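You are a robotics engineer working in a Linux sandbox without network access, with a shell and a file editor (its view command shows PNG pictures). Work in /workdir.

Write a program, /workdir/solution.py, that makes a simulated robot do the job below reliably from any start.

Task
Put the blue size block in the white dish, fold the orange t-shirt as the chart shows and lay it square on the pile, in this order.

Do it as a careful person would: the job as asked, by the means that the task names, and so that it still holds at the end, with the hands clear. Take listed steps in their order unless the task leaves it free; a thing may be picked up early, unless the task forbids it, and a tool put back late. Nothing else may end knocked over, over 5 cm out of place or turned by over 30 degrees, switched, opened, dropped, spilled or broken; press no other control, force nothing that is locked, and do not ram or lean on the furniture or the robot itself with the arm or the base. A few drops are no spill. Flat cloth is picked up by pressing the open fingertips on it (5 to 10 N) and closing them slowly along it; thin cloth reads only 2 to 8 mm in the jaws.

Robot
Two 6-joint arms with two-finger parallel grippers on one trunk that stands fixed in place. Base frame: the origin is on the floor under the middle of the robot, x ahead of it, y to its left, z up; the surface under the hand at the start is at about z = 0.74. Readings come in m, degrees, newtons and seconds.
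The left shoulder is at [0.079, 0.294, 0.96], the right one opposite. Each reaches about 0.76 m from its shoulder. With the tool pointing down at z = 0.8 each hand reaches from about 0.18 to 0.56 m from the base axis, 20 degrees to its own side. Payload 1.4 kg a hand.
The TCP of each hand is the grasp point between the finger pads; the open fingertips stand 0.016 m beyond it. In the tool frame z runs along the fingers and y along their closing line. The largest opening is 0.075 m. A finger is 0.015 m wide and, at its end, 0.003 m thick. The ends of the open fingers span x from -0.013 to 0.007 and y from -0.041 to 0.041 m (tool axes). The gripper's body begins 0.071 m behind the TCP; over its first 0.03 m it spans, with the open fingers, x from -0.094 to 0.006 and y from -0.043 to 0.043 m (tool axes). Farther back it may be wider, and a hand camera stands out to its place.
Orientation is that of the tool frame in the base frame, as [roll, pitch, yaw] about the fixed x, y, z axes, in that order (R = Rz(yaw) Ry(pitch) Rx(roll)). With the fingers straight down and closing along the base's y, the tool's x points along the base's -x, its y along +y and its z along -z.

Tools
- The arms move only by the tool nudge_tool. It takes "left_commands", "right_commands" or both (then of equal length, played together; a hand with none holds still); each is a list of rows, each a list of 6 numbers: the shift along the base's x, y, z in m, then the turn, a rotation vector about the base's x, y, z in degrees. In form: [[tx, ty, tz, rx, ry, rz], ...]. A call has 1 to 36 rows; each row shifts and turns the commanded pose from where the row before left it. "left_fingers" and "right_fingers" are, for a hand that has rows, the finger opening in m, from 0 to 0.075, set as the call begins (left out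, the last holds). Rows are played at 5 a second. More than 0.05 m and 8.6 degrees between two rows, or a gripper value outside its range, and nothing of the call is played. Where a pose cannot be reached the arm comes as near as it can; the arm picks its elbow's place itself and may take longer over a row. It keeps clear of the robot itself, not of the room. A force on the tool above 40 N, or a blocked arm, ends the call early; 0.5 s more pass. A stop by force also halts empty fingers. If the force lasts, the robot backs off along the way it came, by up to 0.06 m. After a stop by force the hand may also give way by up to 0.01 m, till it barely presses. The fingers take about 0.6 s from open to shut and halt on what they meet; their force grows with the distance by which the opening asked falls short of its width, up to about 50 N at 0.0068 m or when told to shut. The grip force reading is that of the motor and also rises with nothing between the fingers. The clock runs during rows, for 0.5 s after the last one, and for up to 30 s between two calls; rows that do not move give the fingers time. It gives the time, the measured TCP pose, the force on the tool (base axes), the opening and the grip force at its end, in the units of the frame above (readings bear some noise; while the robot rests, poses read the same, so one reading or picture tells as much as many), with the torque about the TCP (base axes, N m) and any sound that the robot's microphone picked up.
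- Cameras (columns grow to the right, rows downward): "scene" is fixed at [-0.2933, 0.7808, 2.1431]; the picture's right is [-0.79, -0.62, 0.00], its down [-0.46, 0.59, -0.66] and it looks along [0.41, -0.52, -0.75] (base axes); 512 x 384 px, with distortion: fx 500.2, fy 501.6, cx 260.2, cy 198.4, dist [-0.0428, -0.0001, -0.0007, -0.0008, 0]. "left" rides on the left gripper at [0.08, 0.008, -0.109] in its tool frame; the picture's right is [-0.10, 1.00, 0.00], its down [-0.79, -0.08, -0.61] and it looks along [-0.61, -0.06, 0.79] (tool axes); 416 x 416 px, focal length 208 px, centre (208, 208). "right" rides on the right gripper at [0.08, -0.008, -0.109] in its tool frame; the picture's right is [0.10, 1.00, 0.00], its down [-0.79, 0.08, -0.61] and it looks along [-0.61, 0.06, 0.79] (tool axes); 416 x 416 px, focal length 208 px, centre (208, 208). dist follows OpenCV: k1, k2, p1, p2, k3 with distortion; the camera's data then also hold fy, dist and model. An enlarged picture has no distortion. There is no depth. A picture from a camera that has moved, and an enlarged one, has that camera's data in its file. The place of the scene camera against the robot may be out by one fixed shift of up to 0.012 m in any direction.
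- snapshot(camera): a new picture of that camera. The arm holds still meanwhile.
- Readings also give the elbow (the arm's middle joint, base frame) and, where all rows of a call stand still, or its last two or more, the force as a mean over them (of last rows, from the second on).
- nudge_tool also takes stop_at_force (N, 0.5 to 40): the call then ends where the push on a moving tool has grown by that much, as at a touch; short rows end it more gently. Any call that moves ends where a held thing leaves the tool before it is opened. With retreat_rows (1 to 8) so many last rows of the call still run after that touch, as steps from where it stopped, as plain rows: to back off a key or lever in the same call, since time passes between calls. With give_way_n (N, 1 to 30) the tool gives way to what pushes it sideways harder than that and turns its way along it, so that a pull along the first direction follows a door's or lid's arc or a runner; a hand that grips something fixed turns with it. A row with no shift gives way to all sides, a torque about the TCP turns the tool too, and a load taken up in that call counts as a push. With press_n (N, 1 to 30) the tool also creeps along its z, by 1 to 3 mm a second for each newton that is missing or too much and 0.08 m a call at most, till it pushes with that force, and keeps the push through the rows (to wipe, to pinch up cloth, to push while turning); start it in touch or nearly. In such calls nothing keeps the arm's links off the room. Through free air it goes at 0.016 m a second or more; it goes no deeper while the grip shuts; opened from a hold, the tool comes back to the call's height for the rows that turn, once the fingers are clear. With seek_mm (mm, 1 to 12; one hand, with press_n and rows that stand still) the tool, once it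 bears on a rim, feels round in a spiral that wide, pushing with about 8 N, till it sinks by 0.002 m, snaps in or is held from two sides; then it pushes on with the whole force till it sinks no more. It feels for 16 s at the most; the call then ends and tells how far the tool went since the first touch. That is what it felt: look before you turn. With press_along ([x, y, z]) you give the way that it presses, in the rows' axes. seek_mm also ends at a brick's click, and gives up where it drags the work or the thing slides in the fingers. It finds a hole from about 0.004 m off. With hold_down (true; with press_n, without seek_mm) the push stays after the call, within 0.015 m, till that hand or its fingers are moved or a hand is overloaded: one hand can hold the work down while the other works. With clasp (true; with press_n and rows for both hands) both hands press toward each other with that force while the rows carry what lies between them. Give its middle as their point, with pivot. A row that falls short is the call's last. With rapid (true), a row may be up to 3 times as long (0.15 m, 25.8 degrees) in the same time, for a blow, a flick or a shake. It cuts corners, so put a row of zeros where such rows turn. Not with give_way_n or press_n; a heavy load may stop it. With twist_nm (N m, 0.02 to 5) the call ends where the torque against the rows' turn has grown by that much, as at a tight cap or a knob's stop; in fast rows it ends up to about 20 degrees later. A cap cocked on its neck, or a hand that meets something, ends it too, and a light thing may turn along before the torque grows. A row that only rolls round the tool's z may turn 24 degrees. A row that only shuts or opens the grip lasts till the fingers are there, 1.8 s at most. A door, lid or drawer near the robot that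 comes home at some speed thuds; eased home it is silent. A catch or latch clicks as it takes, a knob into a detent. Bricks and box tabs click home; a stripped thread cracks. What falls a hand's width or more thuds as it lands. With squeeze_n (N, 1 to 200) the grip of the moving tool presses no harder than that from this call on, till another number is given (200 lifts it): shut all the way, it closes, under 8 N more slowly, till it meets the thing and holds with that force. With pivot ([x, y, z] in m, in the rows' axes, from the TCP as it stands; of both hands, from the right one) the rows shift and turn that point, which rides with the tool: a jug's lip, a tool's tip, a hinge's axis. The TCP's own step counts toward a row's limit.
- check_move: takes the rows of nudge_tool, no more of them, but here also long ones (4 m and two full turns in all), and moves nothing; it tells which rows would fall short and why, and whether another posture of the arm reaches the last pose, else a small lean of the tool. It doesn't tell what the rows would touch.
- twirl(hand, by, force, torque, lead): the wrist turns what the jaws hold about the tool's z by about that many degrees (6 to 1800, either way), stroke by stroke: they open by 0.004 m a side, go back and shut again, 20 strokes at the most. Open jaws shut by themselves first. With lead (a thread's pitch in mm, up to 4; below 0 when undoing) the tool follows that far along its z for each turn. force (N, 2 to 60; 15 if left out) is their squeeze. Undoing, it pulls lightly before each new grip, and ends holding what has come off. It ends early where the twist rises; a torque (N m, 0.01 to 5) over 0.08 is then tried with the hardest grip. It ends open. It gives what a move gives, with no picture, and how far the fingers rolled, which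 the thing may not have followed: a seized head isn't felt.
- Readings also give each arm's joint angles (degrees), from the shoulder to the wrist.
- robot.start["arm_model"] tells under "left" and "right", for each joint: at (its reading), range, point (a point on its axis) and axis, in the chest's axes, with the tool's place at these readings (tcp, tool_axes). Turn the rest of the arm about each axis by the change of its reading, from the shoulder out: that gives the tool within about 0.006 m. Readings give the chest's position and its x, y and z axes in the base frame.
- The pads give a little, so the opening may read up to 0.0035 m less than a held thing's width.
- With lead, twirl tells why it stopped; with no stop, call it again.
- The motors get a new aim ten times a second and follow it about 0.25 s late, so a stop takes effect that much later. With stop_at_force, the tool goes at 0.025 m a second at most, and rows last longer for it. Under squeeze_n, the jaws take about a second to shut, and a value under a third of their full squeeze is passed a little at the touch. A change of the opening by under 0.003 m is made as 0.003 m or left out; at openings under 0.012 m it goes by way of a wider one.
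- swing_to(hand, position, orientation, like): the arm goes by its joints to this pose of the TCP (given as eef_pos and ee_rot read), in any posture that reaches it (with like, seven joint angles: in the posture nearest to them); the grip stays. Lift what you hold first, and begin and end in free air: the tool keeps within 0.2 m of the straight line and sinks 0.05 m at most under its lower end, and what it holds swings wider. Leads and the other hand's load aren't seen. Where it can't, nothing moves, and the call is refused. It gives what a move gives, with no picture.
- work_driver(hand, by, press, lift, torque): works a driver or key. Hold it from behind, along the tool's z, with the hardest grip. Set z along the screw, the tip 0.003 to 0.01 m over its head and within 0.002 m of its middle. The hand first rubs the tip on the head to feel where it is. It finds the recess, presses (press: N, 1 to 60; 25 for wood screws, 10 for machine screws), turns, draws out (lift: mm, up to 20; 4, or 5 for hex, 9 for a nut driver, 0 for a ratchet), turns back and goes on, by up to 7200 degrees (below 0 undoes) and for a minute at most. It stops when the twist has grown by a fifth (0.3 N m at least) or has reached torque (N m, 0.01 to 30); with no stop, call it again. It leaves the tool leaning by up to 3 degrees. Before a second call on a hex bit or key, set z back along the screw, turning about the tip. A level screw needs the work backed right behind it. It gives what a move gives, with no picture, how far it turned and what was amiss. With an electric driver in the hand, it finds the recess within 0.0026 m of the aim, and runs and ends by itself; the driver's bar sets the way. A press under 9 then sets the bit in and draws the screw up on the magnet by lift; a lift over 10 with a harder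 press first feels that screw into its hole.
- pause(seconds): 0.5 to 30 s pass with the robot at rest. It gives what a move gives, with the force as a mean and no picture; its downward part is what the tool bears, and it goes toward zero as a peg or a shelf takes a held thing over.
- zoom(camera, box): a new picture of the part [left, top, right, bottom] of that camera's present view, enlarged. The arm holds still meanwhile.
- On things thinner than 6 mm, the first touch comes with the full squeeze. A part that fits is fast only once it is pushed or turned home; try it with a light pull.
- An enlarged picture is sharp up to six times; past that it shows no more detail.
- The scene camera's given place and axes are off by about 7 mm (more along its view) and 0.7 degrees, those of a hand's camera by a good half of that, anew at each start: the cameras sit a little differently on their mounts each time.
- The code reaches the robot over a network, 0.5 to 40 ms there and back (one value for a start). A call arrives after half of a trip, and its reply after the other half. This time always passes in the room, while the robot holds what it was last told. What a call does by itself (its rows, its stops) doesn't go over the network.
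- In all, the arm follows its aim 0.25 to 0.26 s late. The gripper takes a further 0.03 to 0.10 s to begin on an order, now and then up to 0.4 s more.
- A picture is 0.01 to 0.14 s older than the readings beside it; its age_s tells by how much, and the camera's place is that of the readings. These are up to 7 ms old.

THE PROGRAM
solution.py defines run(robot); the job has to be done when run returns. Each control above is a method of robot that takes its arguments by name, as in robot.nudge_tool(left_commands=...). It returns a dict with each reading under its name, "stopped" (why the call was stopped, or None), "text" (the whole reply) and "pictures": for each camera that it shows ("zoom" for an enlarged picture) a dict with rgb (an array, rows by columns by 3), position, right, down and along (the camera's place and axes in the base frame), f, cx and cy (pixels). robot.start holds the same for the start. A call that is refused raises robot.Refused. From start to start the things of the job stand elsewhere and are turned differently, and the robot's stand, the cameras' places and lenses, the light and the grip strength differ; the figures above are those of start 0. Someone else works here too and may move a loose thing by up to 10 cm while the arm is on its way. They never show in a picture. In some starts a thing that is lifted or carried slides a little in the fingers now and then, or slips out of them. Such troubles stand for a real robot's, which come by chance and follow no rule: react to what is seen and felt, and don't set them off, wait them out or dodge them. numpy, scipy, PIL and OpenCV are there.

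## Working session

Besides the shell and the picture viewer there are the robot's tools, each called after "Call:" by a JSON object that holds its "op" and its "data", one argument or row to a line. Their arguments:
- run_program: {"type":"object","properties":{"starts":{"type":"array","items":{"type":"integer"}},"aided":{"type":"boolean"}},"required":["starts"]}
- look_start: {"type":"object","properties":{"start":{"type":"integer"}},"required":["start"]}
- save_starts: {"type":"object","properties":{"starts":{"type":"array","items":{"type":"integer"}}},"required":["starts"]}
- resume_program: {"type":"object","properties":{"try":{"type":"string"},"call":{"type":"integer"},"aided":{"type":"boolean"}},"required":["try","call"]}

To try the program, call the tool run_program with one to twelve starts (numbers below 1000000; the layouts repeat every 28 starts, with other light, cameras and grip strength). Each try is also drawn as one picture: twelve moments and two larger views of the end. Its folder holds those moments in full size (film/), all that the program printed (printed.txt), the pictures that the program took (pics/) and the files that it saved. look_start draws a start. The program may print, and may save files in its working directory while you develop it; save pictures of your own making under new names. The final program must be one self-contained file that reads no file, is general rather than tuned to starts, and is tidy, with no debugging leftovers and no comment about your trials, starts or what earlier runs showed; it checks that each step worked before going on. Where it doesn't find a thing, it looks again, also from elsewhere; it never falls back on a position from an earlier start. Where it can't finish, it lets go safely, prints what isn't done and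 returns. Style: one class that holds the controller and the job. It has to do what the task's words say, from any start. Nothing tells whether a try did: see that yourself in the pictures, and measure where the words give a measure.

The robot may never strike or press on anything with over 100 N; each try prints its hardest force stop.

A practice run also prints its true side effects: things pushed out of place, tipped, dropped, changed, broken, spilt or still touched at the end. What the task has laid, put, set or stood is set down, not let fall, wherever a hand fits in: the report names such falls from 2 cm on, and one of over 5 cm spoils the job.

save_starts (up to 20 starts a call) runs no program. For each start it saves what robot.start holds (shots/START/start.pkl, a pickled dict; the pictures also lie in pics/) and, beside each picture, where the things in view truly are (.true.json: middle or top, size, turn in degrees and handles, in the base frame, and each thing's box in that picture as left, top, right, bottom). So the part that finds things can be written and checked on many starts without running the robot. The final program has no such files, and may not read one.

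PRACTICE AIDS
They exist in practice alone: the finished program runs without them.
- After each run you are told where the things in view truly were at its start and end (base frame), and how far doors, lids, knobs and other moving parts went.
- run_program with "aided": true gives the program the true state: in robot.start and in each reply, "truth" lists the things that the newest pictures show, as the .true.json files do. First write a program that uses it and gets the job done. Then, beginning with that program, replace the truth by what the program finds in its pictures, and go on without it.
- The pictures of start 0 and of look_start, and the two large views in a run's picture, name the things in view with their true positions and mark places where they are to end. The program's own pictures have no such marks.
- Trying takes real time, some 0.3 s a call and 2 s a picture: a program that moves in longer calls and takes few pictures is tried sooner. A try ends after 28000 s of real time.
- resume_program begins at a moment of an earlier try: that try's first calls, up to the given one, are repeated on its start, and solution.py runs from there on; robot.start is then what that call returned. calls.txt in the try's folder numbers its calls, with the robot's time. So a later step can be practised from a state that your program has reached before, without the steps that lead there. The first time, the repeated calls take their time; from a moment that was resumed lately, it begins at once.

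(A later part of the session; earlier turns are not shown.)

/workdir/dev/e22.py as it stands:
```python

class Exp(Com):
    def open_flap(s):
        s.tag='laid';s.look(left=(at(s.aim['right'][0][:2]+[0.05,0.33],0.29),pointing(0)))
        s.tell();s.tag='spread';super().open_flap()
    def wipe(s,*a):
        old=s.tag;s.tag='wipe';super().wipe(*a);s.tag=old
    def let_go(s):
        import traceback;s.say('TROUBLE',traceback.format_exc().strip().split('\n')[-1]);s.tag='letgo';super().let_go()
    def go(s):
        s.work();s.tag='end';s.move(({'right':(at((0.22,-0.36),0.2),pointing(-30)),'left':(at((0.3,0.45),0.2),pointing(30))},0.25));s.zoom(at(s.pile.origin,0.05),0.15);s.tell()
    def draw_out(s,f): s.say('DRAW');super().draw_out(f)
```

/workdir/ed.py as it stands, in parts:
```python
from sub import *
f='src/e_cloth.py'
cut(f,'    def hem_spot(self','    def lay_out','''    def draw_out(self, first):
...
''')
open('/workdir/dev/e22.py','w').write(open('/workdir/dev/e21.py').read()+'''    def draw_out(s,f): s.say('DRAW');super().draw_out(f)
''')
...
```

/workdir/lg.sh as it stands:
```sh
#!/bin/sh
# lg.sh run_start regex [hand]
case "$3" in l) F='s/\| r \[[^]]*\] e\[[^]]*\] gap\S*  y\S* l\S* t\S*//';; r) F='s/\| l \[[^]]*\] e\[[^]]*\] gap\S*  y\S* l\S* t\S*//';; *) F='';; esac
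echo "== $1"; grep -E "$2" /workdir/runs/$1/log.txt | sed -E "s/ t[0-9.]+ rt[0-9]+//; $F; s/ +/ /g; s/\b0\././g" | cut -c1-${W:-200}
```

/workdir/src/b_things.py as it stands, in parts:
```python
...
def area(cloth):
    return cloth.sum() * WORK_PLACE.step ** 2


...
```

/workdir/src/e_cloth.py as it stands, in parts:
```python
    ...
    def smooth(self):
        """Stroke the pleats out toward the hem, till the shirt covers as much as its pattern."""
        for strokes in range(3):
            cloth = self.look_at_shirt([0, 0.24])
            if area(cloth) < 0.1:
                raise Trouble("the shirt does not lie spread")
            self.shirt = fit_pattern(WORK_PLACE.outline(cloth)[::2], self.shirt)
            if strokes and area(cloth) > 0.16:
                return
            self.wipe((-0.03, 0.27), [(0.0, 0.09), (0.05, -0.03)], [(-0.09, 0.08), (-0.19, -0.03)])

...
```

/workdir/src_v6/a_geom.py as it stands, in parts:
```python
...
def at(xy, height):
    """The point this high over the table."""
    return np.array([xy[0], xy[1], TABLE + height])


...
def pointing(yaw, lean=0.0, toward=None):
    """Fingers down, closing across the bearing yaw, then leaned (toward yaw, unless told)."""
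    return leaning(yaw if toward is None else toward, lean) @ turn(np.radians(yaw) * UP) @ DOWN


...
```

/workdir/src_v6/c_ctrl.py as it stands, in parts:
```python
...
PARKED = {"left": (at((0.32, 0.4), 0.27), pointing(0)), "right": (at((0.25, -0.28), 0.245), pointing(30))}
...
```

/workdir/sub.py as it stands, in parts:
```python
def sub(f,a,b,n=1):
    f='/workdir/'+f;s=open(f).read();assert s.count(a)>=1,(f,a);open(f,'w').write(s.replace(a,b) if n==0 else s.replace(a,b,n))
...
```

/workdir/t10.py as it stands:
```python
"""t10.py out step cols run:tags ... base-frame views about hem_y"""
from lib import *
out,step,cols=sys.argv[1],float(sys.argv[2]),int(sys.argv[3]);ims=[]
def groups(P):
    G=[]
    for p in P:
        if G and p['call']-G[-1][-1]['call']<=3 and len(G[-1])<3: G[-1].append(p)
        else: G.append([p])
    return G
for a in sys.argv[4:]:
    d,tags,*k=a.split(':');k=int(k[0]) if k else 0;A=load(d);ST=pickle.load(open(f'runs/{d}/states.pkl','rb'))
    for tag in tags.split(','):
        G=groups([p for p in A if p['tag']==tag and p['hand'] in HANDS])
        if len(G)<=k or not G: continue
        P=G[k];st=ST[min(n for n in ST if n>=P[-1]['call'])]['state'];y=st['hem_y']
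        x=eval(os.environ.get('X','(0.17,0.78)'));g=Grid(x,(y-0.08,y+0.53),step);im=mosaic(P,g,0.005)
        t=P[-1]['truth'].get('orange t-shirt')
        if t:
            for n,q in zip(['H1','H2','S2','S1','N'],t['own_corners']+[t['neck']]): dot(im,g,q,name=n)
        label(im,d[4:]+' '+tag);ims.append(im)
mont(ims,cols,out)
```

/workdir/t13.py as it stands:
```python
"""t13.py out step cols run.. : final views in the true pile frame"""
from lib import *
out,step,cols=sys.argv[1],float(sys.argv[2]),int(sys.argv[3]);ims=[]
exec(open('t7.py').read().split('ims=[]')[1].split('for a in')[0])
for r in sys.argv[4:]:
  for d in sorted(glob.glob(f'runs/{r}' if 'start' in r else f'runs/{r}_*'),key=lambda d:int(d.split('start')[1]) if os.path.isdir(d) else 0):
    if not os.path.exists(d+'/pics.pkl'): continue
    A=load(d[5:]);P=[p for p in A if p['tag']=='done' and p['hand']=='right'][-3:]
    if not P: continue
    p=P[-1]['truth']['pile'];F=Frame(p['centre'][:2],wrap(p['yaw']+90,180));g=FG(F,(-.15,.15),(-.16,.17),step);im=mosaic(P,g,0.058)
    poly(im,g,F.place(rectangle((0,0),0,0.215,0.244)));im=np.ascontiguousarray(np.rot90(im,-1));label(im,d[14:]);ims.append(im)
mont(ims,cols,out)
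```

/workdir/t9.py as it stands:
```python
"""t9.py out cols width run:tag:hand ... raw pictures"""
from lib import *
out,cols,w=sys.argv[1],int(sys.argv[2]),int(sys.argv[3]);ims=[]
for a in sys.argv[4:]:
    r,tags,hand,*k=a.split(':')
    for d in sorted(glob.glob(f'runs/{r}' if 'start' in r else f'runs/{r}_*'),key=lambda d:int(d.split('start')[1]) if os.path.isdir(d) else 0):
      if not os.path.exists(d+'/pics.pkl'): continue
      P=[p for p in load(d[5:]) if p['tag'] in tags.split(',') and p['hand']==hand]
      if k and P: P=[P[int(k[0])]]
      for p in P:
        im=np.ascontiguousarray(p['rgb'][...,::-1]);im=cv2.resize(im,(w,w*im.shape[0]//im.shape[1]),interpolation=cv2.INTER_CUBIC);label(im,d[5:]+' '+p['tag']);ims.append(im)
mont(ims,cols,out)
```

Call:
{"op": "resume_program", "data": {
  "try": "031_start35",
  "call": 63,
  "aided": true
}}

```text
start 35: the program ran to its end; ended at 218 s after 59 calls; force stops 0; side effects: none; picture: runs/032_start35/film.png
truly, at the start (base frame, m): blue size block middle [0.348, -0.192, 0.791], turned -85.0 degrees; white dish top [0.622, -0.335, 0.744], turned -112.0 degrees; orange t-shirt middle [0.416, 0.055, 0.762], its own corners (two of the hem, then the upper outer ends) [[0.369, 0.053, 0.746], [0.387, 0.06, 0.741], [0.457, -0.014, 0.741], [0.33, 0.176, 0.744]], the middle of its top edge [0.492, 0.101, 0.742], 21% lying open; folded orange t-shirt middle [0.383, -0.195, 0.771], turned -90.0 degrees; folded orange t-shirt middle [0.392, -0.191, 0.75], turned -92.0 degrees; white dish middle [0.622, -0.335, 0.751], turned -112.0 degrees
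truly, at the end (base frame, m): blue size block middle [0.62, -0.328, 0.754], turned -112.0 degrees; orange t-shirt middle [0.491, 0.18, 0.744], its own corners (two of the hem, then the upper outer ends) [[0.629, -0.076, 0.752], [0.293, -0.05, 0.745], [0.278, 0.267, 0.741], [0.691, 0.314, 0.758]], the middle of its top edge [0.506, 0.399, 0.742], 89% lying open; folded orange t-shirt middle [0.383, -0.195, 0.771], turned -90.0 degrees; folded orange t-shirt middle [0.392, -0.191, 0.75], turned -92.0 degrees; yellow cloth middle [0.478, 0.619, 0.757], its own corners [[0.558, 0.697, 0.743], [0.541, 0.656, 0.743], [0.386, 0.563, 0.743], [0.402, 0.702, 0.743]], 35% lying open
```

```bash
cd /workdir && grep -E "^(PINCH|AREA|DRAW|STOP|TROUBLE)" runs/032_start35/log.txt | cut -c1-60 | tr '\n' ';'; python3 t10.py v/a.png 0.0018 4 032_start35:laid,smooth 032_start35:smooth:1 032_start35:smooth:2; python3 t9.py v/b.png 6 225 032_start35:tip:right; python3 -c "
import cv2,numpy as np
a,b=cv2.imread('v/a.png'),cv2.imread('v/b.png');b=cv2.resize(b,(a.shape[1],b.shape[0]*a.shape[1]//b.shape[1]),interpolation=cv2.INTER_AREA);cv2.imwrite('v/a.png',np.r_[a,b])"
```

```text
DRAW;PINCH shake [0.048 0.007] r 5.0 y81 l4 t-1 F12;PINCH H1 [0.026 0.003] l 2.5 y-42 l0 t0 F3;AREA smooth 0.15;AREA smooth 0.16;AREA smooth 0.161;
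```

View /workdir/v/a.png

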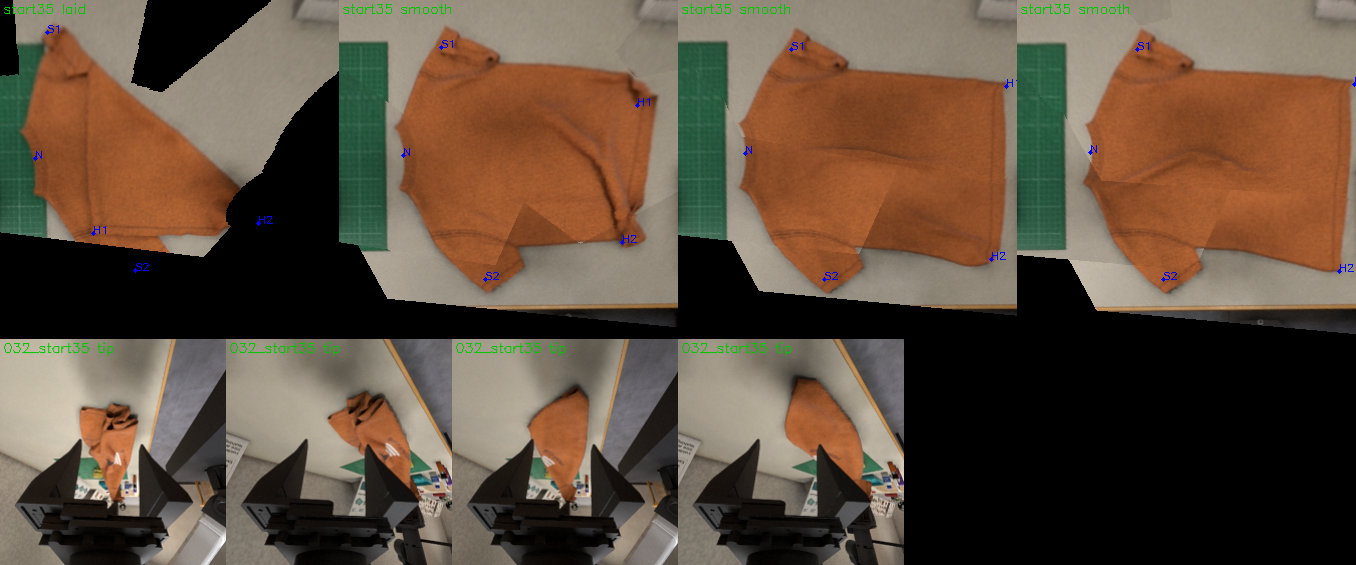

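```bash
cd /workdir; X="(0.2,0.76)" python3 t10.py v/a.png 0.0024 6 $(for s in 11 12 14 16 19 60; do echo 031_start$s:smooth:0; done) $(for s in 11 12 14 16 19 60; do echo 031_start$s:smooth:1; done) $(for s in 11 12 14 16 19 60; do echo 031_start$s:one:0; done); W=230 ./lg.sh 031_start16 " wipe " | head -8
```

```text
== 031_start16
#81 wipe | l [.466 .257 .742] e[2 0 8] gap20.3 y-6 l0 t-0 | r [.491 .081 .745] e[ 3 4 12] gap20.5 y41 l23 t0 
#82 wipe | l [.468 .257 .741] e[ 3 -1 21] gap20.3 y-6 l1 t-0 | r [.487 .079 .746] e[-1 2 4] gap20.5 y41 l22 t0 
#83 wipe | l [.468 .257 .741] e[ 3 -1 21] gap20.3 y-6 l1 t-0 | r [ .529 -.037 .772] e[-3 2 -8] gap20.4 y41 l21 t1 
#84 wipe | l [.468 .257 .741] e[ 3 -1 21] gap20.3 y-6 l1 t-0 | r [.398 .074 .745] e[ 0 3 11] gap20.4 y48 l16 t0 
#85 wipe | l [.468 .257 .741] e[ 3 -1 21] gap20.3 y-6 l1 t-0 | r [.396 .072 .745] e[-1 1 4] gap20.4 y48 l15 t0 
#86 wipe | l [.468 .257 .741] e[ 3 -1 21] gap20.3 y-6 l1 t-0 | r [ .291 -.035 .777] e[-1 0 -2] gap20.4 y48 l15 t0 
#87 wipe | l [.464 .257 .809] e[-1 -1 0] gap20.3 y-6 l-0 t-0 | r [ .29 -.033 .867] e[-2 3 -3] gap20.4 y48 l15 t0 
```

View /workdir/v/a.png

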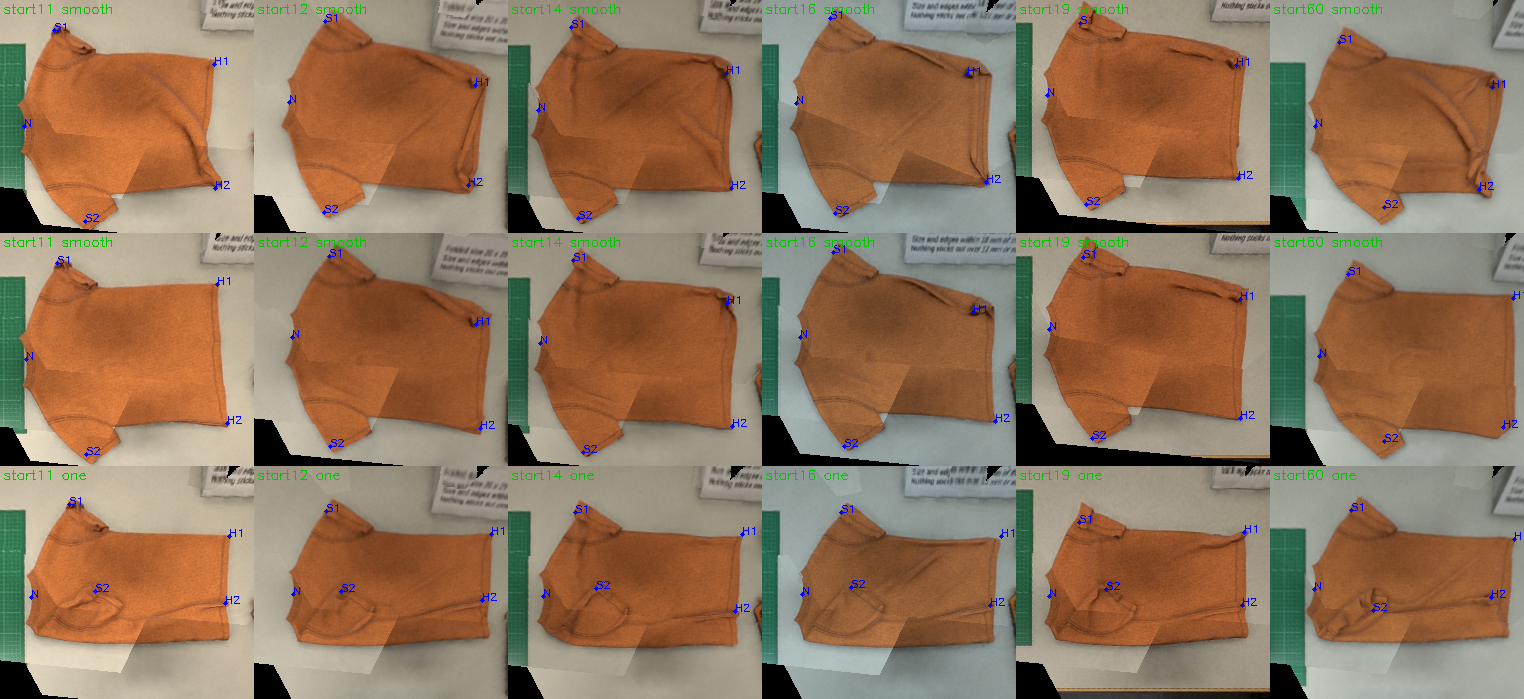

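```bash
cd /workdir && grep -h "^STOP" runs/02[89]*/log.txt runs/03*/log.txt | cut -c1-70 | sort | uniq -c; grep -l -i "left the tool\|slip\|thud" runs/02[6-9]*/log.txt runs/03*/log.txt; for d in $(ls -d runs/02[6-9]_start*/ runs/03[01]_start*/ | sort -V); do n=$(grep -c " pick " $d/log.txt); p=$(grep -c " put " $d/log.txt); b=$(grep -c " block " $d/log.txt); [ "$n$p" != "33" -o $b -gt 8 ] && echo -n "$(basename $d) $n/$p/$b; "; done
```

```text
      1 STOP H1 elbow: [0.183, -0.1509, 1.1589] left joints allow a turn about
      1 STOP H1 ht_elbow: [0.1839, -0.1521, 1.1589] left joints allow a turn a
      1 STOP H1 s allow a turn about the tool's z of: [40.0, -130.0] right joi
      1 STOP end stopped in row 7 (right hand): the arm was blocked (forearm o
      1 STOP flat stopped in row 1 (left hand): the force on the tool passed i
      2 STOP packet out of reach
      2 STOP pick stopped in row 1 (right hand): the force on the tool passed 
      1 STOP shake stopped in row 5 (left hand): the force on the tool passed 
      1 STOP shake stopped in row 7 (left hand): the force on the tool passed 
      1 STOP strip stopped in row 17 (right hand): the force on the tool passe
      4 STOP strip stopped in row 2 (right hand): the force on the tool passed
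      2 STOP strip stopped in row 3 (right hand): the force on the tool passed
026_start0 4/3/2; 026_start1 115/14/34; 026_start2 4/3/2; 026_start3 8/3/4; 026_start4 4/3/2; 026_start5 4/3/2; 026_start6 4/3/10; 026_start7 16/7/26; 026_start9 4/3/2; 026_start18 4/3/2; 027_start2 6/3/14; 027_start7 3/3/9; 028_start3 6/3/11; 028_start6 4/3/10; 028_start7 7/3/11; 028_start8 3/3/10; 028_start10 6/3/11; 029_start0 6/3/11; 029_start3 6/3/12; 029_start6 6/3/11; 029_start7 3/3/9; 029_start9 6/3/11; 029_start10 3/3/9; 029_start18 6/3/13; 030_start7 3/3/9; 030_start8 3/3/9; 031_start15 6/3/11; 031_start35 6/3/12; 
```

```bash
cd /workdir && python3 - <<'EOF'
from sub import *
sub('src/e_cloth.py','area(cloth) > 0.16:','area(cloth) > 0.155:')
sub('dev/e22.py',"{'right':(at((0.22,-0.36),0.2),pointing(-30)),'left':(at((0.3,0.45),0.2),pointing(30))}","{'right':(at((0.24,-0.4),0.24),pointing(-20)),'left':PARKED['left']}")
EOF
grep -l "STOP end" runs/*/log.txt; ./mk.sh e22 && python3 dry.py 7 | cut -c1-150
```

```text
runs/028_start0/log.txt
7 12 243 edge 0.17 hem 0.0
```

Call:
{"op": "run_program", "data": {
  "starts": [56,30,33,34,36,37,38,74,45,41,63,42],
  "aided": true
}}

```text
start 56: the program ran to its end; ended at 344 s after 201 calls; force stops 1, the hardest at 40 N; side effects: none; picture: runs/033_start56/film.png
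truly, at the start (base frame, m): blue size block middle [0.284, -0.052, 0.791], turned -78.0 degrees; white dish top [0.57, -0.211, 0.744], turned -86.0 degrees; orange t-shirt middle [0.4, 0.198, 0.762], its own corners (two of the hem, then the upper outer ends) [[0.355, 0.185, 0.746], [0.371, 0.196, 0.741], [0.457, 0.142, 0.741], [0.287, 0.295, 0.743]], the middle of its top edge [0.463, 0.262, 0.742], 21% lying open; folded orange t-shirt middle [0.319, -0.051, 0.771], turned -83.0 degrees; folded orange t-shirt middle [0.331, -0.041, 0.75], turned -85.0 degrees; white dish middle [0.57, -0.211, 0.751], turned -86.0 degrees; folding chart middle [0.741, -0.091, 0.873], turned -92.0 degrees
truly, at the end (base frame, m): blue size block middle [0.566, -0.206, 0.754], turned -89.0 degrees; white dish top [0.57, -0.211, 0.744], turned -86.0 degrees; orange t-shirt middle [0.326, -0.075, 0.796], its own corners (two of the hem, then the upper outer ends) [[0.421, -0.026, 0.786], [0.396, -0.123, 0.785], [0.37, -0.066, 0.806], [0.383, -0.073, 0.8]], the middle of its top edge [0.45, -0.09, 0.755], 29% lying open; folded orange t-shirt middle [0.318, -0.068, 0.771], turned -94.0 degrees; yellow cloth middle [0.379, 0.712, 0.756], its own corners [[0.458, 0.796, 0.743], [0.441, 0.756, 0.743], [0.29, 0.639, 0.743], [0.302, 0.801, 0.743]], 39% lying open; folded orange t-shirt middle [0.331, -0.042, 0.75], turned -86.0 degrees; white dish middle [0.57, -0.211, 0.751], turned -86.0 degrees
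Not done: lay it on the pile (the shirt does not lie square and face up on the pile).

start 30: the program ran to its end; ended at 364 s after 236 calls; force stops 0; side effects: none; picture: runs/033_start30/film.png
truly, at the start (base frame, m): blue size block middle [0.42, -0.168, 0.791], turned -93.0 degrees; white dish top [0.694, -0.183, 0.744], turned -83.0 degrees; orange t-shirt middle [0.589, 0.2, 0.762], its own corners (two of the hem, then the upper outer ends) [[0.545, 0.216, 0.746], [0.565, 0.216, 0.741], [0.603, 0.121, 0.741], [0.555, 0.345, 0.743]], the middle of its top edge [0.678, 0.215, 0.742], 21% lying open; folded orange t-shirt middle [0.454, -0.176, 0.771], turned -97.0 degrees; folded orange t-shirt middle [0.463, -0.18, 0.75], turned -100.0 degrees; white dish middle [0.694, -0.183, 0.751], turned -83.0 degrees
truly, at the end (base frame, m): blue size block middle [0.694, -0.176, 0.754], turned -70.0 degrees; white dish top [0.695, -0.184, 0.744], turned -83.0 degrees; orange t-shirt middle [0.454, -0.175, 0.796], its own corners (two of the hem, then the upper outer ends) [[0.543, -0.138, 0.794], [0.545, -0.236, 0.786], [0.492, -0.188, 0.786], [0.533, -0.159, 0.792]], the middle of its top edge [0.583, -0.203, 0.767], 28% lying open; folded orange t-shirt middle [0.454, -0.176, 0.771], turned -97.0 degrees; folded orange t-shirt middle [0.463, -0.18, 0.75], turned -100.0 degrees

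start 33: the program ran to its end; ended at 313 s after 186 calls; force stops 0; side effects: none; picture: runs/033_start33/film.png
truly, at the start (base frame, m): blue size block middle [0.279, -0.148, 0.791], turned -89.0 degrees; white dish top [0.54, -0.166, 0.744], turned -98.0 degrees; orange t-shirt middle [0.307, 0.169, 0.762], its own corners (two of the hem, then the upper outer ends) [[0.26, 0.161, 0.746], [0.278, 0.171, 0.741], [0.358, 0.108, 0.741], [0.205, 0.278, 0.743]], the middle of its top edge [0.376, 0.226, 0.742], 21% lying open; folded orange t-shirt middle [0.314, -0.153, 0.771], turned -93.0 degrees; folded orange t-shirt middle [0.323, -0.154, 0.75], turned -96.0 degrees; white dish middle [0.54, -0.166, 0.751], turned -98.0 degrees
truly, at the end (base frame, m): blue size block middle [0.539, -0.161, 0.754], turned -101.0 degrees; white dish top [0.54, -0.166, 0.744], turned -98.0 degrees; orange t-shirt middle [0.323, -0.159, 0.796], its own corners (two of the hem, then the upper outer ends) [[0.405, -0.129, 0.789], [0.416, -0.215, 0.789], [0.371, -0.154, 0.805], [0.393, -0.146, 0.796]], the middle of its top edge [0.441, -0.186, 0.766], 28% lying open; folded orange t-shirt middle [0.313, -0.153, 0.771], turned -93.0 degrees; folded orange t-shirt middle [0.323, -0.154, 0.75], turned -96.0 degrees; yellow cloth middle [0.377, 0.719, 0.757], its own corners [[0.457, 0.797, 0.743], [0.441, 0.756, 0.743], [0.286, 0.663, 0.743], [0.302, 0.802, 0.743]], 35% lying open; white dish middle [0.54, -0.166, 0.751], turned -98.0 degrees

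start 34: the program ran to its end; ended at 324 s after 193 calls; force stops 0; side effects: none; picture: runs/033_start34/film.png
truly, at the start (base frame, m): blue size block middle [0.356, -0.116, 0.791], turned -87.0 degrees; white dish top [0.623, -0.213, 0.744], turned -68.0 degrees; orange t-shirt middle [0.477, 0.188, 0.762], its own corners (two of the hem, then the upper outer ends) [[0.43, 0.191, 0.746], [0.449, 0.196, 0.741], [0.511, 0.116, 0.741], [0.404, 0.317, 0.743]], the middle of its top edge [0.558, 0.226, 0.742], 21% lying open; folded orange t-shirt middle [0.39, -0.121, 0.771], turned -92.0 degrees; folded orange t-shirt middle [0.399, -0.12, 0.75], turned -95.0 degrees; white dish middle [0.623, -0.213, 0.751], turned -68.0 degrees
truly, at the end (base frame, m): blue size block middle [0.624, -0.209, 0.754], turned -67.0 degrees; orange t-shirt middle [0.391, -0.136, 0.794], its own corners (two of the hem, then the upper outer ends) [[0.452, -0.094, 0.785], [0.455, -0.211, 0.783], [0.434, -0.128, 0.791], [0.455, -0.092, 0.787]], the middle of its top edge [0.527, -0.144, 0.749], 31% lying open; folded orange t-shirt middle [0.39, -0.122, 0.771], turned -93.0 degrees; folded orange t-shirt middle [0.399, -0.121, 0.75], turned -95.0 degrees
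Not done: lay it on the pile (the shirt does not lie square and face up on the pile).

start 36: the program ran to its end; ended at 367 s after 224 calls; force stops 0; side effects: none; picture: runs/033_start36/film.png
truly, at the start (base frame, m): blue size block middle [0.314, -0.212, 0.791], turned -95.0 degrees; white dish top [0.596, -0.114, 0.744], turned -90.0 degrees; orange t-shirt middle [0.48, 0.174, 0.762], its own corners (two of the hem, then the upper outer ends) [[0.437, 0.193, 0.746], [0.457, 0.191, 0.741], [0.487, 0.094, 0.741], [0.457, 0.32, 0.743]], the middle of its top edge [0.569, 0.181, 0.742], 21% lying open; folded orange t-shirt middle [0.348, -0.222, 0.771], turned -100.0 degrees; folded orange t-shirt middle [0.357, -0.226, 0.75], turned -103.0 degrees; white dish middle [0.596, -0.114, 0.751], turned -90.0 degrees
truly, at the end (base frame, m): blue size block middle [0.559, -0.019, 0.754], turned -70.0 degrees; white dish top [0.566, -0.042, 0.744], turned -70.0 degrees; orange t-shirt middle [0.335, -0.236, 0.795], its own corners (two of the hem, then the upper outer ends) [[0.424, -0.194, 0.803], [0.409, -0.31, 0.788], [0.397, -0.233, 0.793], [0.388, -0.197, 0.805]], the middle of its top edge [0.465, -0.265, 0.781], 31% lying open; folded orange t-shirt middle [0.348, -0.222, 0.771], turned -100.0 degrees; folded orange t-shirt middle [0.357, -0.226, 0.75], turned -103.0 degrees
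Not done: lay it on the pile (the shirt does not lie square and face up on the pile).

start 37: the program ran to its end; ended at 315 s after 181 calls; force stops 0; side effects: none; picture: runs/033_start37/film.png
truly, at the start (base frame, m): blue size block middle [0.365, -0.237, 0.791], turned -83.0 degrees; white dish top [0.626, -0.211, 0.744], turned -81.0 degrees; orange t-shirt middle [0.509, 0.139, 0.762], its own corners (two of the hem, then the upper outer ends) [[0.462, 0.133, 0.746], [0.48, 0.141, 0.741], [0.556, 0.074, 0.741], [0.413, 0.252, 0.744]], the middle of its top edge [0.581, 0.191, 0.742], 21% lying open; folded orange t-shirt middle [0.399, -0.239, 0.771], turned -88.0 degrees; folded orange t-shirt middle [0.408, -0.234, 0.75], turned -91.0 degrees; white dish middle [0.626, -0.211, 0.751], turned -81.0 degrees
truly, at the end (base frame, m): blue size block middle [0.625, -0.209, 0.754], turned -81.0 degrees; white dish top [0.626, -0.211, 0.744], turned -81.0 degrees; orange t-shirt middle [0.397, -0.236, 0.797], its own corners (two of the hem, then the upper outer ends) [[0.483, -0.204, 0.789], [0.477, -0.292, 0.786], [0.422, -0.203, 0.806], [0.463, -0.21, 0.793]], the middle of its top edge [0.53, -0.229, 0.768], 28% lying open; folded orange t-shirt middle [0.399, -0.239, 0.771], turned -88.0 degrees; folded orange t-shirt middle [0.408, -0.234, 0.75], turned -91.0 degrees

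start 38: the program ran to its end; ended at 327 s after 179 calls; force stops 0; side effects: none; picture: runs/033_start38/film.png
truly, at the start (base frame, m): blue size block middle [0.336, -0.214, 0.791], turned -98.0 degrees; white dish top [0.598, -0.186, 0.744], turned -90.0 degrees; orange t-shirt middle [0.438, 0.179, 0.762], its own corners (two of the hem, then the upper outer ends) [[0.392, 0.19, 0.746], [0.412, 0.192, 0.741], [0.461, 0.103, 0.741], [0.387, 0.319, 0.743]], the middle of its top edge [0.524, 0.204, 0.742], 21% lying open; folded orange t-shirt middle [0.368, -0.225, 0.771], turned -103.0 degrees; folded orange t-shirt middle [0.378, -0.228, 0.75], turned -106.0 degrees; white dish middle [0.598, -0.186, 0.751], turned -90.0 degrees
truly, at the end (base frame, m): blue size block middle [0.592, -0.184, 0.754], turned -92.0 degrees; white dish top [0.598, -0.186, 0.744], turned -90.0 degrees; orange t-shirt middle [0.374, -0.22, 0.797], its own corners (two of the hem, then the upper outer ends) [[0.458, -0.2, 0.787], [0.451, -0.272, 0.789], [0.426, -0.224, 0.802], [0.452, -0.213, 0.789]], the middle of its top edge [0.498, -0.25, 0.762], 29% lying open; folded orange t-shirt middle [0.368, -0.225, 0.771], turned -103.0 degrees; folded orange t-shirt middle [0.378, -0.228, 0.75], turned -106.0 degrees; yellow cloth middle [0.428, 0.719, 0.757], its own corners [[0.508, 0.797, 0.743], [0.491, 0.756, 0.743], [0.336, 0.663, 0.743], [0.352, 0.802, 0.743]], 35% lying open

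start 74: the program ran to its end; ended at 406 s after 240 calls; force stops 0; side effects: none; picture: runs/033_start74/film.png
truly, at the start (base frame, m): blue size block middle [0.427, -0.051, 0.791], turned -102.0 degrees; white dish top [0.7, -0.203, 0.744], turned -91.0 degrees; orange t-shirt middle [0.532, 0.275, 0.762], its own corners (two of the hem, then the upper outer ends) [[0.488, 0.257, 0.746], [0.504, 0.269, 0.741], [0.595, 0.225, 0.741], [0.409, 0.358, 0.743]], the middle of its top edge [0.587, 0.345, 0.742], 21% lying open; folded orange t-shirt middle [0.459, -0.064, 0.771], turned -106.0 degrees; folded orange t-shirt middle [0.469, -0.064, 0.75], turned -109.0 degrees
truly, at the end (base frame, m): blue size block middle [0.696, -0.199, 0.754], turned -90.0 degrees; white dish top [0.7, -0.203, 0.744], turned -91.0 degrees; orange t-shirt middle [0.456, -0.081, 0.796], its own corners (two of the hem, then the upper outer ends) [[0.56, -0.055, 0.791], [0.515, -0.152, 0.784], [0.487, -0.066, 0.8], [0.529, -0.039, 0.791]], the middle of its top edge [0.588, -0.114, 0.772], 29% lying open; folded orange t-shirt middle [0.465, -0.081, 0.771], turned -103.0 degrees

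start 45: the program ran to its end; ended at 329 s after 192 calls; force stops 0; side effects: none; picture: runs/033_start45/film.png
truly, at the start (base frame, m): blue size block middle [0.333, -0.216, 0.791], turned -101.0 degrees; white dish top [0.593, -0.245, 0.744], turned -91.0 degrees; orange t-shirt middle [0.348, 0.181, 0.762], its own corners (two of the hem, then the upper outer ends) [[0.301, 0.179, 0.746], [0.319, 0.186, 0.741], [0.39, 0.112, 0.741], [0.262, 0.301, 0.744]], the middle of its top edge [0.424, 0.227, 0.742], 21% lying open; folded orange t-shirt middle [0.365, -0.229, 0.771], turned -106.0 degrees; folded orange t-shirt middle [0.375, -0.23, 0.75], turned -108.0 degrees; white dish middle [0.593, -0.245, 0.751], turned -91.0 degrees
truly, at the end (base frame, m): blue size block middle [0.595, -0.238, 0.754], turned -90.0 degrees; white dish top [0.593, -0.245, 0.744], turned -91.0 degrees; orange t-shirt middle [0.368, -0.243, 0.795], its own corners (two of the hem, then the upper outer ends) [[0.477, -0.21, 0.79], [0.442, -0.301, 0.792], [0.42, -0.233, 0.808], [0.446, -0.239, 0.787]], the middle of its top edge [0.483, -0.289, 0.759], 29% lying open; folded orange t-shirt middle [0.365, -0.229, 0.771], turned -106.0 degrees; folded orange t-shirt middle [0.375, -0.23, 0.75], turned -108.0 degrees; yellow cloth middle [0.428, 0.669, 0.757], its own corners [[0.508, 0.747, 0.743], [0.491, 0.706, 0.743], [0.336, 0.613, 0.743], [0.352, 0.752, 0.743]], 35% lying open

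start 41: the program ran to its end; ended at 324 s after 191 calls; force stops 0; side effects: none; picture: runs/033_start41/film.png
truly, at the start (base frame, m): blue size block middle [0.273, -0.178, 0.791], turned -76.0 degrees; white dish top [0.546, -0.32, 0.744], turned -111.0 degrees; orange t-shirt middle [0.404, 0.058, 0.762], its own corners (two of the hem, then the upper outer ends) [[0.357, 0.066, 0.746], [0.377, 0.069, 0.741], [0.431, -0.017, 0.741], [0.345, 0.194, 0.743]], the middle of its top edge [0.488, 0.088, 0.742], 21% lying open; folded orange t-shirt middle [0.308, -0.176, 0.771], turned -80.0 degrees; folded orange t-shirt middle [0.319, -0.164, 0.75], turned -83.0 degrees; white dish middle [0.546, -0.32, 0.751], turned -111.0 degrees; folding chart middle [0.722, -0.146, 0.873], turned -89.0 degrees
truly, at the end (base frame, m): blue size block middle [0.54, -0.314, 0.754], turned -113.0 degrees; white dish top [0.546, -0.32, 0.744], turned -111.0 degrees; orange t-shirt middle [0.296, -0.177, 0.796], its own corners (two of the hem, then the upper outer ends) [[0.372, -0.107, 0.785], [0.391, -0.193, 0.791], [0.337, -0.173, 0.795], [0.35, -0.139, 0.784]], the middle of its top edge [0.434, -0.159, 0.775], 29% lying open; folded orange t-shirt middle [0.308, -0.176, 0.771], turned -80.0 degrees; folded orange t-shirt middle [0.319, -0.164, 0.75], turned -83.0 degrees; yellow cloth middle [0.379, 0.612, 0.756], its own corners [[0.458, 0.696, 0.743], [0.442, 0.656, 0.743], [0.29, 0.541, 0.743], [0.302, 0.702, 0.743]], 39% lying open; white dish middle [0.546, -0.32, 0.751], turned -111.0 degrees

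start 63: the program ran to its end; ended at 307 s after 177 calls; force stops 0; side effects: none; picture: runs/033_start63/film.png
truly, at the start (base frame, m): blue size block middle [0.348, -0.192, 0.791], turned -85.0 degrees; white dish top [0.622, -0.335, 0.744], turned -112.0 degrees; orange t-shirt middle [0.416, 0.055, 0.762], its own corners (two of the hem, then the upper outer ends) [[0.369, 0.053, 0.746], [0.387, 0.06, 0.741], [0.457, -0.014, 0.741], [0.33, 0.176, 0.744]], the middle of its top edge [0.492, 0.101, 0.742], 21% lying open; folded orange t-shirt middle [0.383, -0.195, 0.771], turned -90.0 degrees; folded orange t-shirt middle [0.392, -0.191, 0.75], turned -92.0 degrees; white dish middle [0.622, -0.335, 0.751], turned -112.0 degrees
truly, at the end (base frame, m): blue size block middle [0.618, -0.329, 0.754], turned -113.0 degrees; white dish top [0.622, -0.335, 0.744], turned -112.0 degrees; orange t-shirt middle [0.38, -0.191, 0.797], its own corners (two of the hem, then the upper outer ends) [[0.455, -0.136, 0.8], [0.477, -0.224, 0.788], [0.414, -0.18, 0.794], [0.442, -0.168, 0.791]], the middle of its top edge [0.515, -0.189, 0.772], 29% lying open; folded orange t-shirt middle [0.383, -0.195, 0.771], turned -90.0 degrees; folded orange t-shirt middle [0.392, -0.191, 0.75], turned -92.0 degrees

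start 42: the program ran to its end; ended at 292 s after 177 calls; force stops 0; side effects: none; picture: runs/033_start42/film.png
truly, at the start (base frame, m): blue size block middle [0.316, -0.182, 0.791], turned -73.0 degrees; white dish top [0.6, -0.139, 0.744], turned -77.0 degrees; orange t-shirt middle [0.345, 0.167, 0.762], its own corners (two of the hem, then the upper outer ends) [[0.3, 0.18, 0.746], [0.319, 0.181, 0.741], [0.363, 0.089, 0.741], [0.301, 0.309, 0.743]], the middle of its top edge [0.432, 0.187, 0.742], 21% lying open; folded orange t-shirt middle [0.351, -0.178, 0.771], turned -77.0 degrees; folded orange t-shirt middle [0.361, -0.165, 0.75], turned -80.0 degrees; white dish middle [0.6, -0.139, 0.751], turned -77.0 degrees
truly, at the end (base frame, m): blue size block middle [0.596, -0.139, 0.754], turned -80.0 degrees; white dish top [0.6, -0.139, 0.744], turned -77.0 degrees; orange t-shirt middle [0.343, -0.179, 0.796], its own corners (two of the hem, then the upper outer ends) [[0.435, -0.148, 0.791], [0.443, -0.202, 0.793], [0.362, -0.156, 0.809], [0.375, -0.078, 0.792]], the middle of its top edge [0.471, -0.147, 0.777], 28% lying open; folded orange t-shirt middle [0.351, -0.178, 0.771], turned -78.0 degrees; folded orange t-shirt middle [0.361, -0.165, 0.75], turned -80.0 degrees
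```

```bash
cd /workdir && cat > sm.sh <<'EOF'
#!/bin/sh
# sm.sh RUN [starts]: one line a start
r=$1;shift;for s in ${*:-$(ls -d runs/${r}_start*/ | sed 's/.*start//; s,/,,' | sort -n)}; do echo -n "$s: "; grep -E "^(PINCH|AREA sm|COLLAR|STOP|DRAW)" runs/${r}_start$s/log.txt | sed -E 's/PINCH (\w+) \[[^]]*\]/\1/; s/ y-?[0-9]+ l-?[0-9]+ t-?[0-9]+ F[0-9]+//g; s/AREA \w* 0/A/; s/shake/sh/; s/strip/st/; s/packet/pk/; s/ ([lr]) / /g; s/COLLAR//; s/ truth//; s/0\./\./g; s/(STOP.{40}).*/\1/' | tr '\n' ',' ; echo; done
EOF
chmod +x sm.sh; ./sm.sh 033; python3 m2.py 033 | cut -c1-130; python3 t11.py v/a.png 0.0014 6 033:packet; python3 t13.py v/b.png 0.0012 6 033; cat > vv.py <<'EOF'
import cv2,numpy as np
a,b=cv2.imread('v/a.png'),cv2.imread('v/b.png');b=cv2.resize(b,(a.shape[1],b.shape[0]*a.shape[1]//b.shape[1]),interpolation=cv2.INTER_AREA);cv2.imwrite('v/a.png',np.r_[a,b])
EOF
python3 vv.py
```

```text
30: sh 2.6,DRAW,sh 2.3,H1 2.0,A.169,A.169,flat 3.0 3.0,one 4.0 2.3,st 4.3,st 4.0, [.251 .261] .26,pk 6.6,pk 7.3,
33: sh 2.8,DRAW,sh 3.6,H1 2.0,A.169,A.169,flat 2.8 3.2,one 3.2 2.4,st 4.4,st 4.4, [.246 .245] .241,pk 7.6,pk 7.2,
34: sh 2.9,DRAW,sh 2.6,H1 2.6,A.161,A.166,flat 2.6 3.2,one 3.8 1.9,st 3.8,st 2.9, [.217 .211] .214,pk 5.1,pk 7.4,
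36: sh 2.5,DRAW,STOP sh out of reach,sh 4.5,H1 2.5,A.157,A.171,flat 3.0 4.5,one 2.2 .0,one 2.5 .0,one 2.7 4.0,st .0,st .0,st .0,st 3.2,st 3.5, [.261 .27 ] .259,pk 4.5,pk 8.0,
37: sh 3.4,DRAW,sh 2.5,H1 3.2,H1 2.7,A.166,A.168,flat 2.9 2.7,one 4.2 3.0,st 4.6,st 4.5, [.26  .257] .259,pk 6.6,pk 7.6,
38: sh 4.3,DRAW,sh 2.7,H1 2.3,A.164,A.164,flat 3.1 4.7,one 3.9 2.3,st 5.5,st 3.9, [.261 .26 ] .263,pk 7.0,pk 7.4,
41: sh 2.7,DRAW,sh 2.7,H1 2.5,A.163,A.163,flat 3.2 3.8,one 3.4 3.8,st 4.2,st .0,st 4.6, [.272 .253] .248,pk 6.7,pk 5.3,
42: sh 3.6,DRAW,sh 4.8,H1 2.0,A.16,A.166,flat 2.8 3.6,one 5.6 3.2,st 4.8,st 4.4, [.271 .267] .266,pk 6.4,pk 7.8,
45: sh 3.4,DRAW,sh 3.4,H1 2.8,A.165,A.166,flat 2.8 3.4,one 3.7 1.9,st 4.0,st 1.5,st 2.5,st 2.5, [.285 .27 ] .27,pk 4.7,pk 5.6,
56: sh 2.7,DRAW,STOP sh stopped in row 6 (left hand): the fo,sh 2.5,H1 3.2,H1 3.0,A.163,A.165,flat 3.0 3.2,one 3.5 2.5,st 4.7,st 4.5, [.227 .226] .222,pk 7.3,pk 7.5,
63: sh 3.5,DRAW,sh 2.8,H1 3.1,A.162,A.166,flat 2.4 3.1,one 3.0 2.8,st 2.8,st 3.4, [.264 .275] .272,pk 5.8,pk 7.2,
74: sh 3.4,DRAW,sh 3.1,H1 2.2,A.163,A.165,flat 3.7 3.7,one 3.7 .0,one 4.3 .0,one 3.4 .0,one 5.0 1.2,one 5.0 1.9,st 4.0,st 4.0, [.214 .213] .208,pk 5.9,pk 6.8,
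start30 mid [-1, 0] N [11, 131] out [-16, -23] [-17, -9] [-28, 17] [6, -6] top 824 len 0.258 l5/6.6 r7/7.3
start33 mid [5, 10] N [26, 130] out [-11, -29] [-10, -20] [-26, 12] [-3, 8] top 819 len 0.254 l6/7.6 r7/7.2
start34 mid [14, 2] N [15, 138] out [-21, -12] [10, -21] [-33, 23] [-1, 19] top 819 len 0.265 l13/5.1 r6/7.4
start36 mid [16, -10] N [22, 123] out [-33, -3] [15, -8] [-9, -22] [13, -12] top 821 len 0.254 l8/4.5 r7/8.0
start37 mid [-3, -2] N [-5, 131] out [-22, -16] [-14, -22] [0, 1] [-11, 7] top 828 len 0.26 l4/6.6 r7/7.6
start38 mid [-6, 5] N [-5, 132] out [-9, -22] [-13, -21] [-14, 7] [-2, 6] top 822 len 0.258 l6/7.0 r4/7.4
start41 mid [-1, -12] N [5, 127] out [-15, -17] [-11, -15] [-27, 6] [-1, -15] top 832 len 0.266 l7/6.7 r7/5.3
start42 mid [-1, -8] N [-5, 124] out [-20, -9] [-3, -8] [-18, 1] [-1, -13] top 821 len 0.258 l8/6.4 r7/7.8
start45 mid [13, 7] N [25, 130] out [-26, -19] [-5, -25] [-31, 14] [17, -3] top 819 len 0.265 l7/4.7 r7/5.6
start56 mid [6, 8] N [13, 133] out [-5, -35] [-8, -19] [-34, 26] [14, -1] top 821 len 0.259 l4/7.3 r9/7.5
start63 mid [-4, -3] N [-6, 132] out [-12, -10] [-5, -21] [-3, -4] [-6, -10] top 822 len 0.252 l5/5.8 r6/7.2
start74 mid [2, -9] N [4, 127] out [-7, -15] [-7, -7] [-23, -4] [1, -4] top 822 len 0.26 l7/5.9 r9/6.8
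```

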